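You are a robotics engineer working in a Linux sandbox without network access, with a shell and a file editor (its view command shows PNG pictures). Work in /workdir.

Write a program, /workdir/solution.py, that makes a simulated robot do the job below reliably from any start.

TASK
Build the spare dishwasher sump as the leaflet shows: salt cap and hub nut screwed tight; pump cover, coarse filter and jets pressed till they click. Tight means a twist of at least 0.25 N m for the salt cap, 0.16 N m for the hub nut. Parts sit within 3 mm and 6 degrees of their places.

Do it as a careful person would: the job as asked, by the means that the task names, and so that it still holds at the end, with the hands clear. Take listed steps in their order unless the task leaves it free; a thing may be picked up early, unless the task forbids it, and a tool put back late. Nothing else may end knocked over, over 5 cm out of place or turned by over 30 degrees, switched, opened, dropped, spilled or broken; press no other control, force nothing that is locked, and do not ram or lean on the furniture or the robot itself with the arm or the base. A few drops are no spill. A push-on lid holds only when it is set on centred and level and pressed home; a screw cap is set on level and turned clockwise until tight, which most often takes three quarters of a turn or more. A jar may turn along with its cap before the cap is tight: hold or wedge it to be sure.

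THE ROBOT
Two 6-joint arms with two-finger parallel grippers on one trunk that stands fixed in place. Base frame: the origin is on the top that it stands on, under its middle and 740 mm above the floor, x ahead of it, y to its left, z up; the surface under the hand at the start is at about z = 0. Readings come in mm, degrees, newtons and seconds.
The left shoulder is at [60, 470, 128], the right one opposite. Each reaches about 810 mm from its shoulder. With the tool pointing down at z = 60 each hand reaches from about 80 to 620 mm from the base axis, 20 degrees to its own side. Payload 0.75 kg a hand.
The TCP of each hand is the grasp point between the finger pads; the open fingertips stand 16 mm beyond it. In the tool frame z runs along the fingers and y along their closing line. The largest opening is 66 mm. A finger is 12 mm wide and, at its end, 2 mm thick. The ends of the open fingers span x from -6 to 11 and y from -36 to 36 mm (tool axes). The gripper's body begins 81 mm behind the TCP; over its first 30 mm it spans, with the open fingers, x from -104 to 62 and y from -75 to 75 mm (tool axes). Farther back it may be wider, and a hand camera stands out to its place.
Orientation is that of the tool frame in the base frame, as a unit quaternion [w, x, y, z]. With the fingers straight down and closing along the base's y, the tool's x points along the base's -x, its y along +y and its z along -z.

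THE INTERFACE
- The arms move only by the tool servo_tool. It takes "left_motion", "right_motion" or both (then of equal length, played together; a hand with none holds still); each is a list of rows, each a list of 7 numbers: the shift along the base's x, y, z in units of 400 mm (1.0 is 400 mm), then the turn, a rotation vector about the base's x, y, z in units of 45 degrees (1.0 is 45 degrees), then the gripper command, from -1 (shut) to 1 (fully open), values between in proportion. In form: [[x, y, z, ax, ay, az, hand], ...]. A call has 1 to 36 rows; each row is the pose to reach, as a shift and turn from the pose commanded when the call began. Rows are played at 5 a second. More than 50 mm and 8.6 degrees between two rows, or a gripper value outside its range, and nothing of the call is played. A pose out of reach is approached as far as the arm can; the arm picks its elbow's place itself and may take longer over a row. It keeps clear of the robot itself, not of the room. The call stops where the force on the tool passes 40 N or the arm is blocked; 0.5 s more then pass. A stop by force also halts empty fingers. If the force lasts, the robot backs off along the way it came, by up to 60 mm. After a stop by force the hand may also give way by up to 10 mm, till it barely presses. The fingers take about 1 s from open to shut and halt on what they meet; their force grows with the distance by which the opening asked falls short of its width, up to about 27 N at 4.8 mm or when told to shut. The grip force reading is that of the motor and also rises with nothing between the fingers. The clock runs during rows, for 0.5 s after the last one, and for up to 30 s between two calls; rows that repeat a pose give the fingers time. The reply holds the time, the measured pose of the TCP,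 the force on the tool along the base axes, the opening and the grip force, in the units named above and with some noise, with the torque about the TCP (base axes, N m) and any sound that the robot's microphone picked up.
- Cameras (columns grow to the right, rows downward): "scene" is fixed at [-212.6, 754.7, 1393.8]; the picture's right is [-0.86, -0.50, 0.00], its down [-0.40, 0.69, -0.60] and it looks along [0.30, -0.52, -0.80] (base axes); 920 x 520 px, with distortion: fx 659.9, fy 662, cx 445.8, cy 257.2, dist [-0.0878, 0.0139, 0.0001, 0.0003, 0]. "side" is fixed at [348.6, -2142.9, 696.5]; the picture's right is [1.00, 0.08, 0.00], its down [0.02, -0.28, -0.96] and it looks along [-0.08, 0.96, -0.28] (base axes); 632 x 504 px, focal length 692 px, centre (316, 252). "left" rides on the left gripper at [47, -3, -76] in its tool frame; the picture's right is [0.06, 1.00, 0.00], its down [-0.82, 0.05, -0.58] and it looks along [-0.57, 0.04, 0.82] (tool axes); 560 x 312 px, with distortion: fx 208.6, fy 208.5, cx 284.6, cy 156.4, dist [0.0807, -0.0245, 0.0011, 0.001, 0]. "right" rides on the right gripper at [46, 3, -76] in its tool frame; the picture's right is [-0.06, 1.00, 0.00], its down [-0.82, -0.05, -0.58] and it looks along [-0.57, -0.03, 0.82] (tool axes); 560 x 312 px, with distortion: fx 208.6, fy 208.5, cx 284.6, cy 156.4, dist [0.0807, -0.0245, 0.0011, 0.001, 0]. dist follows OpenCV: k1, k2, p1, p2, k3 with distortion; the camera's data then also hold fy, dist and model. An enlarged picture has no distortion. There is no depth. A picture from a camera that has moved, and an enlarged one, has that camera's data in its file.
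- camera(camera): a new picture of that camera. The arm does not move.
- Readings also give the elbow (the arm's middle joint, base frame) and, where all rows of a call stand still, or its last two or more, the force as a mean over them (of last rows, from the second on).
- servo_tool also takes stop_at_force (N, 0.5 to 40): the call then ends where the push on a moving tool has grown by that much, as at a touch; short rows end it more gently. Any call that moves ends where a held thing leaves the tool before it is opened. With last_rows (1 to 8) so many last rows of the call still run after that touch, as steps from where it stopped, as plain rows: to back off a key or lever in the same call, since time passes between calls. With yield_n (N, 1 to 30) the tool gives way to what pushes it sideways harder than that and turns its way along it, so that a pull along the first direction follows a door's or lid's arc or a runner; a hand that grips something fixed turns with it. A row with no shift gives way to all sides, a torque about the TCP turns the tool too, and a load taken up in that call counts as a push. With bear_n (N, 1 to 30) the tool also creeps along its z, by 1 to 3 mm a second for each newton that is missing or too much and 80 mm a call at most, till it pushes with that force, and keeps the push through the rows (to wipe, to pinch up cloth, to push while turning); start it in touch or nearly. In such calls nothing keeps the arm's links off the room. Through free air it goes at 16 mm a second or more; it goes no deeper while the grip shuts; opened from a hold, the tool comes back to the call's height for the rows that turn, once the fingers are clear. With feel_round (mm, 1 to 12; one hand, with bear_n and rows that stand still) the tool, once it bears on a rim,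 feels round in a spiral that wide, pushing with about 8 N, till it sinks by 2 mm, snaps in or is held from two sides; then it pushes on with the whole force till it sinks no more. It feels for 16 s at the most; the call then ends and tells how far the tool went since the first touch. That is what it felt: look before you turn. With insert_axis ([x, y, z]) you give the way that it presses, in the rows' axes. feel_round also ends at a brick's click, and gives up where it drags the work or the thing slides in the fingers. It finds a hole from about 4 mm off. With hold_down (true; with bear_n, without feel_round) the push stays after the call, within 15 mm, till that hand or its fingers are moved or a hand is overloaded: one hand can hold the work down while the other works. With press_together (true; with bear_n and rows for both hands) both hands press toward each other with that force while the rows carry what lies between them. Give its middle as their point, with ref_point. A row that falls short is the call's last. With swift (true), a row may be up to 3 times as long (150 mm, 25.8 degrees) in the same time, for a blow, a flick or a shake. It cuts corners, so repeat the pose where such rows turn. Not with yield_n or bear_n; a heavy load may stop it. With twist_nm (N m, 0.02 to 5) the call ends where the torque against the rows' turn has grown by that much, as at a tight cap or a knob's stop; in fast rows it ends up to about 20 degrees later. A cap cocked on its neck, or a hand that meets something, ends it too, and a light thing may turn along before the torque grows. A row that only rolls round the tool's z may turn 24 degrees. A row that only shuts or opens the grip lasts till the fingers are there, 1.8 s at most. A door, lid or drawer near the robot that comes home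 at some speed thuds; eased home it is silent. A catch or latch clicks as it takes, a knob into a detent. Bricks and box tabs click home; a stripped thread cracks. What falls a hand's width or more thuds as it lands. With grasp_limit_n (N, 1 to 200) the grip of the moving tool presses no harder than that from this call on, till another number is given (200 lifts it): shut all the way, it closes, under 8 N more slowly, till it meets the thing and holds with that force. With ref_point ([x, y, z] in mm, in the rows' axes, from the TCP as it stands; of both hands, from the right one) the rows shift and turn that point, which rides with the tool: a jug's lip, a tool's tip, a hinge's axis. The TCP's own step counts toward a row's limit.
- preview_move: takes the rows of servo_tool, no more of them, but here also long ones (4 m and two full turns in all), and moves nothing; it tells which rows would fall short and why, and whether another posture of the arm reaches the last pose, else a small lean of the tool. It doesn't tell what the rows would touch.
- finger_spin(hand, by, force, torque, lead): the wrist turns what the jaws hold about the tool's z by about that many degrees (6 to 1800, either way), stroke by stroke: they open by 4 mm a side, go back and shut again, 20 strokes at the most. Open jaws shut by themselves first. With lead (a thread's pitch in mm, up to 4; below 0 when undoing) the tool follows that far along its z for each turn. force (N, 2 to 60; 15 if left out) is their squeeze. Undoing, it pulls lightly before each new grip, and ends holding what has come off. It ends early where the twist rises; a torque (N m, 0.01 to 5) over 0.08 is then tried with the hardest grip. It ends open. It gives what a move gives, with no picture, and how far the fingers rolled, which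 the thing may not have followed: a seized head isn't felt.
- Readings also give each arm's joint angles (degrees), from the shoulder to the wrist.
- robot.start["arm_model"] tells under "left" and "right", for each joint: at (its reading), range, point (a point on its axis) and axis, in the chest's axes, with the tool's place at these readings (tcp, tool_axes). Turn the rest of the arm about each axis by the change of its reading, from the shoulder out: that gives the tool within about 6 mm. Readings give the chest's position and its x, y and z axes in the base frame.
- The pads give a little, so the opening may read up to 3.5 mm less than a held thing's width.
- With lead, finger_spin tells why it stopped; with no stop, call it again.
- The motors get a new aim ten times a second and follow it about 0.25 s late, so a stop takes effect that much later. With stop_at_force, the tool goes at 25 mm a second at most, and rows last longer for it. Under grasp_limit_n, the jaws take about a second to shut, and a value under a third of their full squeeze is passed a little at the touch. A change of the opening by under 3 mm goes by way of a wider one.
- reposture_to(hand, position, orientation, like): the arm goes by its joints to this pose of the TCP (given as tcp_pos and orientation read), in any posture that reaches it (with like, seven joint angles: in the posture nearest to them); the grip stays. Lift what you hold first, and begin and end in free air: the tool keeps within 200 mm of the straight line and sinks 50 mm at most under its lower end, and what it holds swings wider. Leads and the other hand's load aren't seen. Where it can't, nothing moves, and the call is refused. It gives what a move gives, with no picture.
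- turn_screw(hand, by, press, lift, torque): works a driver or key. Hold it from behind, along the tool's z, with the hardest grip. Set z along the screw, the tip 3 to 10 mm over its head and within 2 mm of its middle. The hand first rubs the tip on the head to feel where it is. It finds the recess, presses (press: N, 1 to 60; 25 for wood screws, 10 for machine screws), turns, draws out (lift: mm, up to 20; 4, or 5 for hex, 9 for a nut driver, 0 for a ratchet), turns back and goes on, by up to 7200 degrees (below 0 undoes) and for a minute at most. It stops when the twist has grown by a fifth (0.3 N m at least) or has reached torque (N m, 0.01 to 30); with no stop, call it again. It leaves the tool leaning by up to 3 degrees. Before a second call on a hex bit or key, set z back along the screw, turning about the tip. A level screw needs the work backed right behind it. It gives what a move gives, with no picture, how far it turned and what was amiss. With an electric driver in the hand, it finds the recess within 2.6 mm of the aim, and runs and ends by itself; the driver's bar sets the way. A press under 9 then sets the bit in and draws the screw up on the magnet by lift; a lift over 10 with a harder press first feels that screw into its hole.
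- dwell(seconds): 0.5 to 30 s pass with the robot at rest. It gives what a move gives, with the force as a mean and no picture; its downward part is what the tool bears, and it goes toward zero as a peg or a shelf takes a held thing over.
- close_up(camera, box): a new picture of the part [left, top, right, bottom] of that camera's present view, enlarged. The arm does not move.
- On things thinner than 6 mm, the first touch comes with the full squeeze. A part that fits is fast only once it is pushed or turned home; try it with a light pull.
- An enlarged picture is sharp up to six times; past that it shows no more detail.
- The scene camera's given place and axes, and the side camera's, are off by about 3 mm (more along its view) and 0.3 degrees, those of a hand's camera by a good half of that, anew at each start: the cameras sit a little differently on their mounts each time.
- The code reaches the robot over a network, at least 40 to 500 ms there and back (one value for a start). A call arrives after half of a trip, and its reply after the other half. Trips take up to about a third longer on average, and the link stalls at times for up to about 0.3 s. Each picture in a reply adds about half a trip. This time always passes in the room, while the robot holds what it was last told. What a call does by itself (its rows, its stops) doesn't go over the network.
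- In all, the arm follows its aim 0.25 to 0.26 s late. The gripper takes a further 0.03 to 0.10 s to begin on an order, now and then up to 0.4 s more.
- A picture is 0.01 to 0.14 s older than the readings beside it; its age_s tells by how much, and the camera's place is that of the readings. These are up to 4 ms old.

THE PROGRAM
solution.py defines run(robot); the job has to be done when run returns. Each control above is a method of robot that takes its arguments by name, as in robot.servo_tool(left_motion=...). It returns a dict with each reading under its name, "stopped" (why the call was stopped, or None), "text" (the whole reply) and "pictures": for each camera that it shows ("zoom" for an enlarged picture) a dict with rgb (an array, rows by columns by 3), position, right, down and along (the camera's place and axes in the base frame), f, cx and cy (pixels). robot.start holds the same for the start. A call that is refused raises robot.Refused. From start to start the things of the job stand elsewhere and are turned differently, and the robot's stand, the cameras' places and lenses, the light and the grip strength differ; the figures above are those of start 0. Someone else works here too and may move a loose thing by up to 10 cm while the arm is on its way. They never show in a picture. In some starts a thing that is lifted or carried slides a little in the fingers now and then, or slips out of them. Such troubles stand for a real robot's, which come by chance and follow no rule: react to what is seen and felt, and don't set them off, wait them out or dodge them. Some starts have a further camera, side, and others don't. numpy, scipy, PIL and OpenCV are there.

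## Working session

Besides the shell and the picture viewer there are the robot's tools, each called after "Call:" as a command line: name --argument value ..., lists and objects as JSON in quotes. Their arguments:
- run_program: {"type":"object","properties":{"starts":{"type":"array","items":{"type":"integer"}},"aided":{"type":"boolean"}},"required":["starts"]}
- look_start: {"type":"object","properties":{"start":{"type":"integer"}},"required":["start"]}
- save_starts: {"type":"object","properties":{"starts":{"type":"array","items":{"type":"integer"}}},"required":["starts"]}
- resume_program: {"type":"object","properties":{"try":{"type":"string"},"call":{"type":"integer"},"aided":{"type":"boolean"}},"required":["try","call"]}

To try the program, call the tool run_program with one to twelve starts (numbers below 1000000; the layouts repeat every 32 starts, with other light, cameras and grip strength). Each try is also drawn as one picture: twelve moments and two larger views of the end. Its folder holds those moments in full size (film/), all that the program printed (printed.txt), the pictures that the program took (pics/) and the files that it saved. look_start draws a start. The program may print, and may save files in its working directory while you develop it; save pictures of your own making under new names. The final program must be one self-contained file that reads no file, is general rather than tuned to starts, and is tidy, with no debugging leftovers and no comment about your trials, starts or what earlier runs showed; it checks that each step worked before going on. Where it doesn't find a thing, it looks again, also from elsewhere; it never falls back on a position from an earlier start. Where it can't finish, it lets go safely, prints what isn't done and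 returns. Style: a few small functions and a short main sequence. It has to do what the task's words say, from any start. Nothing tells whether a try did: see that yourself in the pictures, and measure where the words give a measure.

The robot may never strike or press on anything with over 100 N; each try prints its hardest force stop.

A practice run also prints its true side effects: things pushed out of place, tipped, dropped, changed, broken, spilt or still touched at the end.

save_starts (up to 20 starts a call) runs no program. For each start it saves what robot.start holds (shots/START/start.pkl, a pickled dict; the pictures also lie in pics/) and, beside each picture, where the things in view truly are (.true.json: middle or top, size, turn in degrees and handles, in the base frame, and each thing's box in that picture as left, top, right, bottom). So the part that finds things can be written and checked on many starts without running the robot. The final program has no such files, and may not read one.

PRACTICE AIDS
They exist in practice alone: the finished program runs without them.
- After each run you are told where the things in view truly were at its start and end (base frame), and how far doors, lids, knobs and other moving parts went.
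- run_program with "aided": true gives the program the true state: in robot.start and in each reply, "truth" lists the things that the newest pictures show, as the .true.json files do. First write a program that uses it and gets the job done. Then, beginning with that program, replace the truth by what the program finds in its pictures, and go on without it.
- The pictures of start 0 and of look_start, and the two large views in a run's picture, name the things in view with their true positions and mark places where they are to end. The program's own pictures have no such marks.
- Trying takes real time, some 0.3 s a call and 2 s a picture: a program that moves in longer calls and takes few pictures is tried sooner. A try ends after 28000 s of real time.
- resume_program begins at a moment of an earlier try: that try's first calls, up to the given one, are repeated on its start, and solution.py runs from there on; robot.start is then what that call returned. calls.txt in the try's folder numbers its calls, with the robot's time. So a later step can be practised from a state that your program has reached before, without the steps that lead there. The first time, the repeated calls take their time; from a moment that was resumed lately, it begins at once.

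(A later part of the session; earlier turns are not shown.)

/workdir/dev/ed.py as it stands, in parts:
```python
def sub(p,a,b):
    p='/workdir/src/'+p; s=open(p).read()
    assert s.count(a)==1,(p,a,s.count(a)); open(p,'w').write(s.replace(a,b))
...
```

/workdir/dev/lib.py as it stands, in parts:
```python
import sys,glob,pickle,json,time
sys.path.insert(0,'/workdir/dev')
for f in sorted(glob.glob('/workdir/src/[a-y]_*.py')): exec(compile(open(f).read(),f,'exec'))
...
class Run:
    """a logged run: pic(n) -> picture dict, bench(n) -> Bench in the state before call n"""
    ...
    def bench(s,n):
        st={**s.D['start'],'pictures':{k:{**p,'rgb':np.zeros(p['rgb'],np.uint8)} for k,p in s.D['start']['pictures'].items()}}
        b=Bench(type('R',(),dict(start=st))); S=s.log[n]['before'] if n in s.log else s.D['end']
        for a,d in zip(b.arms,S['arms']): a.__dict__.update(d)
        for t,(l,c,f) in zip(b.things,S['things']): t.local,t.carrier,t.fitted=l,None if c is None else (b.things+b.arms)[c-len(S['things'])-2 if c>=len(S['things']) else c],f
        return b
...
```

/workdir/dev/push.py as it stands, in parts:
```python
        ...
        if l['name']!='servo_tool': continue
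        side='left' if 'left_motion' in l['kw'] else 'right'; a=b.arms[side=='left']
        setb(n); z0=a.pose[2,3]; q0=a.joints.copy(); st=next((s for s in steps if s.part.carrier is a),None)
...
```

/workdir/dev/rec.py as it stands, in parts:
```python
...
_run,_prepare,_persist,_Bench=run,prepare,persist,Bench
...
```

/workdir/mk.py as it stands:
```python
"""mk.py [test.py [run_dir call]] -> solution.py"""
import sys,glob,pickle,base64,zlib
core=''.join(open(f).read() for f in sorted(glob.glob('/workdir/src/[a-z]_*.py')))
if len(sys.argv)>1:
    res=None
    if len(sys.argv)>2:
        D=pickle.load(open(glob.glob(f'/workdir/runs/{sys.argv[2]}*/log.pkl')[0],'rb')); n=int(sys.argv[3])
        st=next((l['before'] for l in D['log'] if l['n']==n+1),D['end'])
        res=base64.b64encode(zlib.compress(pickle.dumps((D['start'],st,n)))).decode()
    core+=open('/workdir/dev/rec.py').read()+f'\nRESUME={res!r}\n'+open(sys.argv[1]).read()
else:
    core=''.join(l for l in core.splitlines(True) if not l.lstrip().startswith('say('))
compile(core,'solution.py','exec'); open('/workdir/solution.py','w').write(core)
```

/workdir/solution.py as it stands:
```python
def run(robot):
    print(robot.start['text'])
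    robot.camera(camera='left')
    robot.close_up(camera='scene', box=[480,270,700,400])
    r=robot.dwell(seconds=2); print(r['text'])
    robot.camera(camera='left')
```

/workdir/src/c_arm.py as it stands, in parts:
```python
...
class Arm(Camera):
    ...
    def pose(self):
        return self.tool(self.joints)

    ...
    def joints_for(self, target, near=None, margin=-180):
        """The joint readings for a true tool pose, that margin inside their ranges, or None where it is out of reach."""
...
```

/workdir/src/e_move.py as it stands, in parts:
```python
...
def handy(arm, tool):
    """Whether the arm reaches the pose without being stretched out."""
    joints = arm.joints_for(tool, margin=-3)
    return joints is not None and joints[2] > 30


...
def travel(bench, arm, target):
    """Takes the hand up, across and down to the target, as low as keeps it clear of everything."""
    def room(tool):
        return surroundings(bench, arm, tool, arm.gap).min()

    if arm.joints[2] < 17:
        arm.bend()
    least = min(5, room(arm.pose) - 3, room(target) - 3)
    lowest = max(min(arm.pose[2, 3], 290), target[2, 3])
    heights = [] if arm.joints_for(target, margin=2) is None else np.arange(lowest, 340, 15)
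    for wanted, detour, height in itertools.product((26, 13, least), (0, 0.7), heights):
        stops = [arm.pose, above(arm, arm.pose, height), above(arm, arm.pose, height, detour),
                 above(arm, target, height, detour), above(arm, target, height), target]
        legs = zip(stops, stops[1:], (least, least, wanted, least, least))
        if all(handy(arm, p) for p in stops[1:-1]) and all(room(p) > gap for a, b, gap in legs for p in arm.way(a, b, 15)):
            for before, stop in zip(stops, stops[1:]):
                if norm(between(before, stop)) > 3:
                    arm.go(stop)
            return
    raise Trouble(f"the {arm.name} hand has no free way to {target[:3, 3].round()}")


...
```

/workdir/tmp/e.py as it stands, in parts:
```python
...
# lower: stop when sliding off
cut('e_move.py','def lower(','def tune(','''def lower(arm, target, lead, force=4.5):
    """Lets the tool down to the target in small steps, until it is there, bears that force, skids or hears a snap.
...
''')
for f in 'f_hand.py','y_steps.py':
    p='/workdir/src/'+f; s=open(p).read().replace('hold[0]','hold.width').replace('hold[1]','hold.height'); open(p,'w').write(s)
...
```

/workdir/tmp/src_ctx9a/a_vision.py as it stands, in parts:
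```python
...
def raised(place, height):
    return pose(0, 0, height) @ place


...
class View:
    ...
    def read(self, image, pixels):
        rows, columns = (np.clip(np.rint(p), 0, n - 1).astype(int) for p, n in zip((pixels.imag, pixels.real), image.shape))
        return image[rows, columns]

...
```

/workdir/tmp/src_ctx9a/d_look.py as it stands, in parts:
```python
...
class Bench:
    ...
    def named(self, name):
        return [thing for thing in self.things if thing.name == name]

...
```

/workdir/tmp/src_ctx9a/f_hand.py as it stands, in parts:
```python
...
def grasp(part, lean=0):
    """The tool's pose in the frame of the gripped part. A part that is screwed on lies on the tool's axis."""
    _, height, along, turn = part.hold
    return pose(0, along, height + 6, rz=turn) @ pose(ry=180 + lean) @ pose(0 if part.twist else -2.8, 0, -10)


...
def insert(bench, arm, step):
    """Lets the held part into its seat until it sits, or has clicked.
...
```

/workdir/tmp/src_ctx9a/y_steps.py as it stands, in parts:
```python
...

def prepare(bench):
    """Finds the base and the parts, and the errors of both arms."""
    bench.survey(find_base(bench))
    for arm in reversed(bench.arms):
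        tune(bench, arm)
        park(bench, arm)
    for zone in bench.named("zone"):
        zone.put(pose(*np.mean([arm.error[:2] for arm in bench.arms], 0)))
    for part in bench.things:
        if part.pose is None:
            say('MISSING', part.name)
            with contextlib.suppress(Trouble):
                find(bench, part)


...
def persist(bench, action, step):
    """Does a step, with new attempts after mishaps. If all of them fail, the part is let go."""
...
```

View /workdir/runs/042_start2023/film.png

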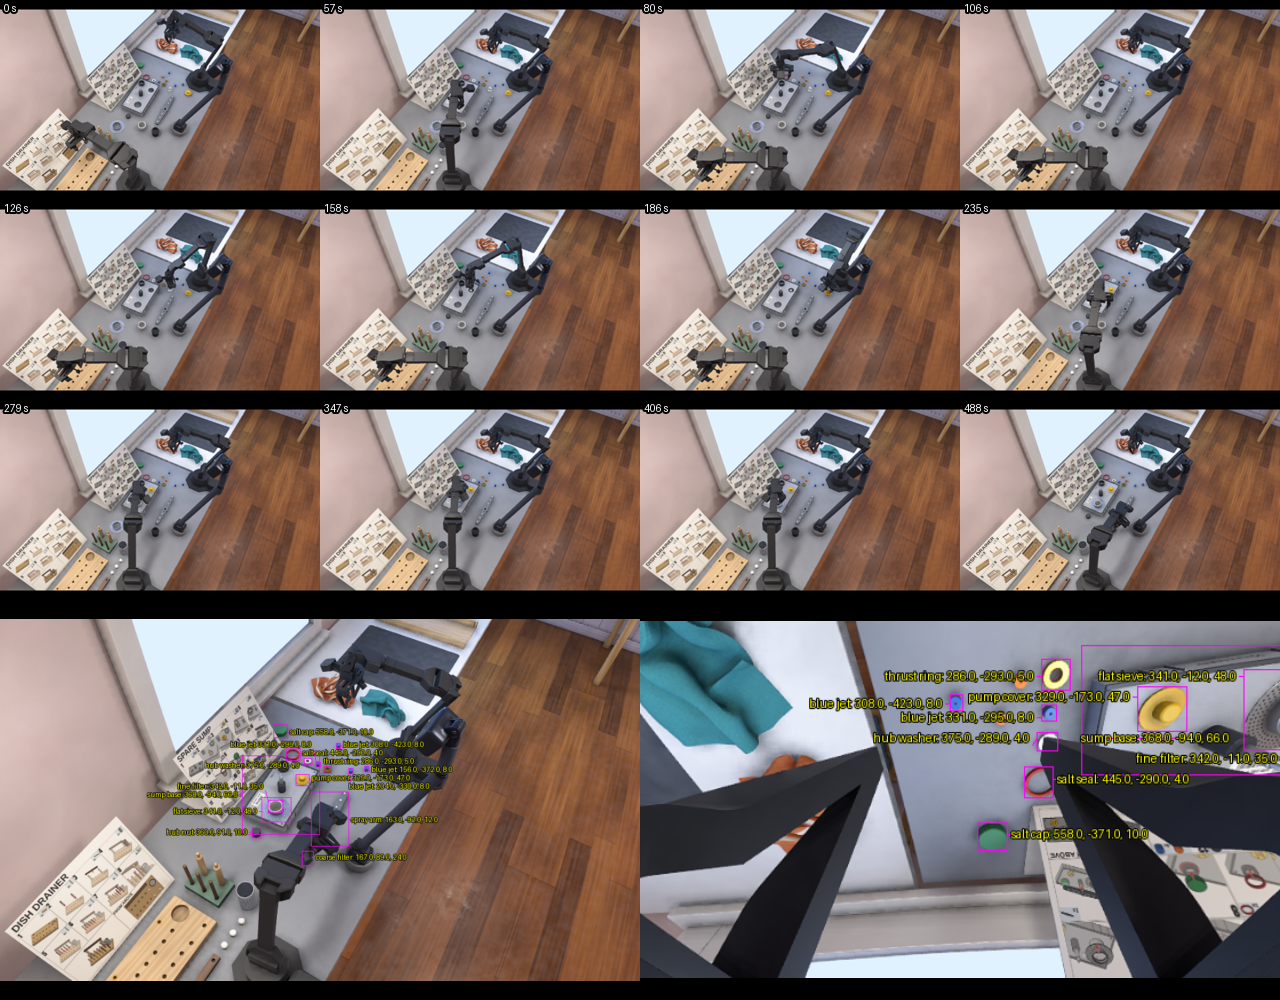

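```bash
cd /workdir && ls runs/042_start2023/pics | tail; cat src/a_vision.py
```

```text
297_left.json
297_left.png
298_zoom.json
298_zoom.png
300_left.json
300_left.png
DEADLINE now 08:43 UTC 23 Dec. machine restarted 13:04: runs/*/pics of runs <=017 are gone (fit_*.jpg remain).
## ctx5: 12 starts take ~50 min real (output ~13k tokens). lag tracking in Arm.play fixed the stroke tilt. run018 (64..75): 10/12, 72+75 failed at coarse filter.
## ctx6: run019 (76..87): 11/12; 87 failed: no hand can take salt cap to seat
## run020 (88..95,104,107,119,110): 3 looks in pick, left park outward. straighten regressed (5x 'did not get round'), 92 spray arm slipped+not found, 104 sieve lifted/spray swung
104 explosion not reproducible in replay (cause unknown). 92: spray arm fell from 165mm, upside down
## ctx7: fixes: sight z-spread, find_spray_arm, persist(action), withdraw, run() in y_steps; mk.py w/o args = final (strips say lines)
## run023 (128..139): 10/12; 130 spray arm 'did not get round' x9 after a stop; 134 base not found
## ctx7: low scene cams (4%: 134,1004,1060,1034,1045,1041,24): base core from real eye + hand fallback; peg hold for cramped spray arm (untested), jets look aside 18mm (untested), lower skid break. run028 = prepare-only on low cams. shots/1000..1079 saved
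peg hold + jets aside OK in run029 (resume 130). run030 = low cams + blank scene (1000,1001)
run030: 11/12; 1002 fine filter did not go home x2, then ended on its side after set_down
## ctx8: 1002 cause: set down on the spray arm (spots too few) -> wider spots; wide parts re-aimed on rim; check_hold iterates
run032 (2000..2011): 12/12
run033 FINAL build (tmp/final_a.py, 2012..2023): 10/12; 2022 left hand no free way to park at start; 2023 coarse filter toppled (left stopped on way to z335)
"""Builds the spare dishwasher sump as its leaflet shows. Lengths are in mm, angles in degrees.

Things are found and measured by fitting their outlines to the pictures. The base serves as the landmark by which
the arms' readings are corrected. The job itself is at the end of the file.
"""
import contextlib
import functools
import itertools
import typing

import cv2
import numpy as np
from numpy.linalg import inv, norm
from scipy.spatial import ConvexHull
from scipy.spatial.transform import Rotation


class Trouble(Exception):
    """A step that could not be done."""


# ---------------------------------------------------------------- poses and shapes

def pose(x=0, y=0, z=0, rx=0, ry=0, rz=0):
    """The 4 x 4 pose of a shift and a rotation vector."""
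    matrix = np.eye(4)
    matrix[:3, :3] = cv2.Rodrigues(np.radians([rx, ry, rz]))[0]
    matrix[:3, 3] = x, y, z
    return matrix


def between(a, b):
    """The shift and the rotation vector that take pose a to pose b."""
    return np.r_[b[:3, 3] - a[:3, 3], Rotation.from_matrix(b[:3, :3] @ a[:3, :3].T).as_rotvec(degrees=True)]


def carry(poses, points):
    """The points as moved by one pose, or by each of several."""
    return points @ np.swapaxes(poses[..., :3, :3], -1, -2) + poses[..., None, :3, 3]


def raised(place, height):
    return pose(0, 0, height) @ place


def downward(point, yaw, lean=0):
    """A tool pose with the fingers down; a lean tips them toward the side of the hand's camera."""
    return pose(*point, 0, 0, yaw) @ pose(ry=180 + lean)


def line(start, end, sign=0, count=12):
    """Edge samples as rows of point, direction and sign (1: darker to the left, -1: lighter, 0: either)."""
    start, end = np.array(start, float), np.array(end, float)
    points = np.linspace(start, end, 2 * count + 1)[1::2]
    return np.c_[points, np.tile((end - start) / norm(end - start), (count, 1)), np.full(count, sign)]


def circle(x, y, z, radius, sign=0):
    """Edge samples round a level circle."""
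    count = int(16 + 1.5 * radius)
    way = np.exp(2j * np.pi * np.arange(count) / count)
    return np.c_[x + radius * way.real, y + radius * way.imag, np.full(count, z),
                 -way.imag, way.real, np.zeros(count), np.full(count, sign)]


def border(corners, z, sign=0, count=12):
    """Edge samples round a level polygon."""
    return np.vstack([line((*a, z), (*b, z), sign, count) for a, b in zip(corners, corners[1:] + corners[:1])])


def rectangle(x0, x1, y0, y1):
    return [(x1, y0), (x1, y1), (x0, y1), (x0, y0)]


def prism(corners, z0, z1):
    return [(x, y, z) for x, y in corners for z in (z0, z1)]


def around(point, deep, wide=None):
    """The corners of a patch of the table round a point."""
    return np.array(prism(rectangle(-deep, deep, -(wide or deep), wide or deep), 0, 30)) + point


class Shape:
    """Upright rings (bore, radius, bottom, top, x, y) and convex blocks, less holes (x, y, radius)."""

    def __init__(self, *rings, blocks=(), holes=(), edges=None):
        self.rings = [(*ring, 0, 0)[:6] for ring in rings]
        self.blocks = [np.unique(ConvexHull(block).equations.round(5), axis=0) for block in blocks]
        self.holes, self.edges = holes, edges
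        corners = [p for block in blocks for p in block]
        corners += [(x + s * r, y + s * r, z) for _, r, *zs, x, y in self.rings for s in (-1, 1) for z in zs]
        self.low, self.high = np.min(corners, 0), np.max(corners, 0)
        self.cloud = np.vstack([np.linspace(a, b, 9) for block in blocks for a, b in itertools.combinations(block, 2)]
                               + [circle(x, y, z, r)[::2, :3] for _, r, *zs, x, y in self.rings for z in zs])

    def gap(self, points):
        """About how far the points lie outside the shape (negative: inside)."""
        gaps = [(points @ planes[:, :3].T + planes[:, 3]).max(-1) for planes in self.blocks]
        for bore, radius, bottom, top, x, y in self.rings:
            out, z = np.hypot(points[..., 0] - x, points[..., 1] - y), points[..., 2]
            gaps.append(np.max([(bore or -radius) - out, out - radius, bottom - z, z - top], 0))
        return np.max([np.min(gaps, 0), *(r - np.hypot(points[..., 0] - x, points[..., 1] - y) for x, y, r in self.holes)], 0)

    def hides(self, points, eye, margin):
        """Which of the points lie behind the shape, seen from the eye."""
        way = (eye - points) / norm(eye - points, axis=1)[:, None]
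        ends = (np.array([self.low - 2, self.high + 2])[:, None] - points) / (way + 1e-9)
        enter = np.maximum(ends.min(0).max(1), 0)
        leave = np.minimum(ends.max(0).min(1), norm(eye - points, axis=1) - 35)
        hit = leave > enter
        along = enter[hit, None] + (leave - enter)[hit, None] * np.linspace(0.05, 1, 50) ** 2
        hit[hit] = (self.gap(points[hit, None] + along[..., None] * way[hit, None]) < margin).any(1)
        return hit

    def outline(self, eye):
        """The edge samples that can be seen from the eye."""
        rows = [self.edges(eye)] if self.edges else []
        for bore, radius, bottom, top, x, y in self.rings:
            rows += [circle(x, y, z, r) for r in (bore, radius) if r for z in (bottom, top - (0.6 if r == bore else 0.3))]
            sight = complex(eye[0] - x, eye[1] - y)
            for side in (1, -1) if abs(sight) > radius and top - bottom > 4 else ():
                rim = complex(x, y) + radius * np.exp(1j * (np.angle(sight) + side * np.arccos(radius / abs(sight))))
                rows.append(line((rim.real, rim.imag, bottom), (rim.real, rim.imag, top), 0, int(top - bottom) // 3))
        rows = np.vstack(rows)
        return rows[~self.hides(rows[:, :3] + [0, 0, 0.7], eye, -0.05)]


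# ---------------------------------------------------------------- pictures

class View:
    """One picture with its camera. Pixels are complex numbers: column + 1j * row."""

    def __init__(self, picture):
        self.pose = np.eye(4)
        self.pose[:3] = np.c_[picture["right"], picture["down"], picture["along"], picture["position"]]
        self.focal = picture["f"], picture.get("fy", picture["f"])
        self.centre = complex(picture["cx"] - 0.5, picture["cy"] - 0.5)
        self.lens = picture.get("dist", np.zeros(5))
        self.rgb = cv2.GaussianBlur(picture["rgb"].astype(np.float32), (0, 0), 0.7)

    def project(self, points):
        """The pixels of points that are given in the camera's frame."""
        k1, k2, p1, p2 = self.lens[:4]
        x, y = np.moveaxis(points[..., :2] / np.maximum(points[..., 2:], 1e-3), -1, 0)
        r = np.minimum(x * x + y * y, 3)
        gain = 1 + k1 * r + k2 * r * r + 2 * p1 * y + 2 * p2 * x
        return self.focal[0] * (x * gain + p2 * r) + 1j * self.focal[1] * (y * gain + p1 * r) + self.centre

    def shows(self, pixels):
        height, width = self.rgb.shape[:2]
        return (abs(pixels.real - width / 2) < width / 2 - 4) & (abs(pixels.imag - height / 2) < height / 2 - 4)

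    def read(self, image, pixels):
        rows, columns = (np.clip(np.rint(p), 0, n - 1).astype(int) for p, n in zip((pixels.imag, pixels.real), image.shape))
        return image[rows, columns]

    def trace(self, outline, poses):
        """The pixels of edge samples, and the unit normals there."""
        pixels = self.project(carry(poses, outline[:, :3]))
        step = self.project(carry(poses, outline[:, :3] + 0.1 * outline[:, 3:6])) - pixels
        return pixels, 1j * step / (abs(step) + 1e-12)

    def scorer(self, blur):
        """A function that rates, from -1 to 1, how well the picture's edges run along an outline at given poses."""
        dy, dx = np.gradient(cv2.GaussianBlur(self.rgb, (0, 0), blur), axis=(0, 1))
        slope, stripe, faint = (dx + 1j * dy).mean(2), ((dx + 1j * dy) ** 2).mean(2), 3 / blur
        slope, stripe = slope / (abs(slope) + faint), stripe / (abs(stripe) + faint ** 2)

        def score(outline, poses):
            pixels, normals = self.trace(outline, poses)
            sign = outline[:, 6]
            match = np.where(sign, sign * self.read(slope, pixels) / (normals + 1e-9),
                             self.read(stripe, pixels) * normals.conj() ** 2)
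            return (match.real * self.shows(pixels)).mean(-1)
        return score

    def edges_near(self, pixels, normals, signs, reach):
        """How far along each normal the clearest edge lies, and whether there is one."""
        steps = np.arange(-np.ceil(reach) - 1, np.ceil(reach) + 1.1, 0.5)
        probes = (pixels[:, None] + normals[:, None] * steps).astype(np.complex64)
        colours = cv2.remap(self.rgb, probes.real.copy(), probes.imag.copy(), cv2.INTER_LINEAR, None, cv2.BORDER_REPLICATE)
        change, steps = colours[:, 2:] - colours[:, :-2], steps[1:-1]
        strength = np.where(signs[:, None], signs[:, None] * change.mean(2), norm(change, axis=2) / 3 ** 0.5)
        best = np.clip((strength * np.exp(-(steps / reach) ** 2)).argmax(1), 1, len(steps) - 2)
        before, peak, after = (strength[np.arange(len(best)), best + k] for k in (-1, 0, 1))
        offset = steps[best] + 0.25 * np.clip((before - after) / (before - 2 * peak + after - 1e-9), -2, 2)
        return offset, np.clip(peak / 4 - 0.4, 0, 1) * (peak >= np.maximum(before, after) - 0.3) * self.shows(pixels)


def fit(view, outline_at, place, size):
    """Fits a shape to a picture.

    place(z) is the shape's pose in the camera's frame, where the unknowns z are normal with unit spread;
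    outline_at(z) gives its visible edges. Returns z, the root of its covariance, and how well it fits (up to 1).
    """
    random = np.random.default_rng(0)
    z, outline = np.zeros(size), outline_at(np.zeros(size))
    scale = view.focal[0] / norm(place(z)[:3, 3])
    blur, slack = np.clip(0.7 * scale, 1.5, 5), max(1.5, 0.4 * scale)
    if len(outline) < 12:
        return z, np.eye(size), 0
    score = view.scorer(blur)
    tries = np.vstack([z, random.normal(size=(500, size)) * random.uniform(0.2, 1.4, (500, 1))])
    for width in 0.4, 0.25, 0.15, 0.1, 0.06, 0:
        scores = score(outline, np.array([place(t) for t in tries])) - 0.002 * (tries ** 2).sum(1)
        best = tries[np.argsort(-scores)[:12]]
        tries = np.vstack([best, best.repeat(15, 0) + width * random.normal(size=(180, size))])
    z = best[0]
    for reach in np.array([3.5, 2.5, 1.5, 1, 1]) * slack:
        outline = outline_at(z)
        if len(outline) < 12:
            return z, np.eye(size), 0
        pixels, normals = view.trace(outline, place(z))
        offset, found = view.edges_near(pixels, normals, outline[:, 6], reach)
        moved = view.project(carry(np.array([place(t) for t in z + 1e-3 * np.eye(size)]), outline[:, :3]))
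        slopes = ((moved - pixels) * normals.conj()).real / 1e-3
        step = np.zeros(size)
        for _ in range(5):
            weight = found / (1 + ((offset - step @ slopes) / (0.4 * reach)) ** 2) / (0.5 * slack) ** 2
            spread = inv(np.eye(size) + (slopes * weight) @ slopes.T)
            step = spread @ ((slopes * weight) @ offset - z)
        z = z + step
    return z, np.linalg.cholesky(spread), view.scorer(0.6 * slack)(outline, place(z))


class Camera:
    """A camera of the robot. Its views carry the best known pose."""

    def __init__(self, robot, name):
        self.robot, self.name, self.whole = robot, name, View(robot.start["pictures"][name])

    def eye(self):
        return self.whole.pose

    def shoot(self, points=None):
        """A new picture: the whole one, or the part that holds the given points, enlarged."""
        if points is None:
            return View(self.robot.camera(camera=self.name)["pictures"][self.name])
        pixels = self.whole.project(carry(inv(self.eye()), points))
        size = np.array(self.whole.rgb.shape[1::-1])
        corners = np.clip(np.c_[pixels.real, pixels.imag], 0, size)
        half = size * np.clip((np.ptp(corners, axis=0) / size).max(), 1 / 6, 0.95) / 2
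        middle = np.clip((corners.min(0) + corners.max(0)) / 2, half, size - half)
        box = np.r_[middle - half, middle + half].tolist()
        return View(self.robot.close_up(camera=self.name, box=box)["pictures"]["zoom"])
```

```bash
cd /workdir
cat > dev/routes.py <<'E'
import sys; sys.path.insert(0,'/workdir/dev')
from lib import *
src=open('/workdir/src/e_move.py').read()
old=open('/workdir/tmp/src_ctx9a/e_move.py').read()
def env(s):
    g=dict(globals()); exec(s,g); return g
G=[env(old),env(src)]
tot=diff=0
for run in sys.argv[1:]:
    R=Run(run); L=R.D['log']; groups=[]
    for l in L:
        if l['name']=='servo_tool' and 'travel' in l['stack']:
            side='left' if 'left_motion' in l['kw'] else 'right'
            if groups and groups[-1][1]==l['n']-1 and groups[-1][2]==(side,l['stack'][l['stack'].index('travel')-1]): groups[-1][1]=l['n']
            else: groups.append([l['n'],l['n'],(side,l['stack'][l['stack'].index('travel')-1])])
    for n0,n1,(side,who) in groups:
        target=R.bench(n1+1).arms[side=='left'].pose; out=[]
        for g in G:
            b=R.bench(n0); a=b.arms[side=='left']; legs=[]
            def go(t,step=35,a=a): legs.append(t[:3,3].round())
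            a.go=go; a.bend=lambda:None
            try: g['travel'](b,a,target)
            except Trouble as e: legs='none'
            out.append(legs)
        tot+=1
        if len(out[0])!=len(out[1]) or type(out[0])!=type(out[1]) or (type(out[0])==list and out[0] and abs(np.array(out[0])-np.array(out[1])).max()>3):
            diff+=1; print(run,n0,side,who,*[o if o=='none' else np.array(o).astype(int).tolist() for o in out],sep='\n   ' if 0 else ' ')
print(tot,diff)
E
python3 - <<'E'
import sys; sys.path.insert(0,'/workdir/dev')
from ed import *
sub('e_move.py','joints = arm.joints_for(tool, margin=-3)','joints = arm.joints_for(tool, margin=0)')
sub('e_move.py','''        if all(handy(arm, p) for p in stops[1:-1]) and all(room(p) > gap for a, b, gap in legs for p in arm.way(a, b, 15)):
''','''        if (all(handy(arm, p) for p in stops[1:-1]) and all(room(p) > gap for a, b, gap in legs for p in arm.way(a, b, 15))
                and all(arm.joints_for(p, margin=-1) is not None for p in arm.way(*stops[2:4], 35))):
''')
E
(time python3 dev/routes.py 035_start2023 032_start2001 > tmp/r1.txt) 2>&1 | grep real & (python3 dev/routes.py 032_start2003 032_start2006 > tmp/r2.txt); wait; cat tmp/r1.txt tmp/r2.txt
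```

```text
real	2m38.949s
111 0
123 0
```

```bash
cd /workdir && python3 - <<'E'
import sys; sys.path.insert(0,'/workdir/dev')
from lib import *
R=Run('035_start2023'); b=R.bench(244); a=b.arms[1]; part=b.named('coarse filter')[0]
legs=[]
a.go=lambda t,step=35: legs.append(t[:3,3].round())
t0=time.time(); travel(b,a,raised(part.pose@grasp(part,12),55)); print(legs,time.time()-t0)
E
python3 - <<'E'
import sys; sys.path.insert(0,'/workdir/dev')
from ed import *
sub('y_steps.py','''def prepare(bench):
''','''def prepare(bench, _):
''')
sub('y_steps.py','''        prepare(bench)
        for step''','''        persist(bench, prepare, steps[0])
        for step''')
E
grep -n "prepare" dev/rec.py tests/*.py | head
```

```text
[array([291.,  79., 320.]), array([134., 112., 320.]), array([137.,  98., 125.])] 3.991687059402466
dev/rec.py:40:_run,_prepare,_persist,_Bench=run,prepare,persist,Bench
dev/rec.py:41:def prepare(b):
dev/rec.py:42:    if not b.arms[0].error.any(): _prepare(b)
tests/prep.py:2:    prepare(b)
tests/shapes.py:1:def prepare(b):
tests/shapes.py:8:    prepare(b)
tests/t1.py:1:def prepare(b):
tests/t1.py:26:    if not RESUME: prepare(b)
tests/t2.py:1:def prepare(b):
tests/t2.py:20:    if not RESUME: prepare(b)
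```

```bash
cd /workdir && python3 - <<'E'
import re
s=open('dev/rec.py').read()
s=s.replace('''def prepare(b):
    if not b.arms[0].error.any(): _prepare(b)''','''def prepare(b,step=None):
    if not RESUME: _prepare(b,step)''')
open('dev/rec.py','w').write(s)
E
python3 mk.py && cp solution.py tmp/final_b.py && cp -r src tmp/src_ctx9b && awk 'length>130' solution.py; python3 -m pyflakes solution.py
```

```text
python3.13: No module named pyflakes
```

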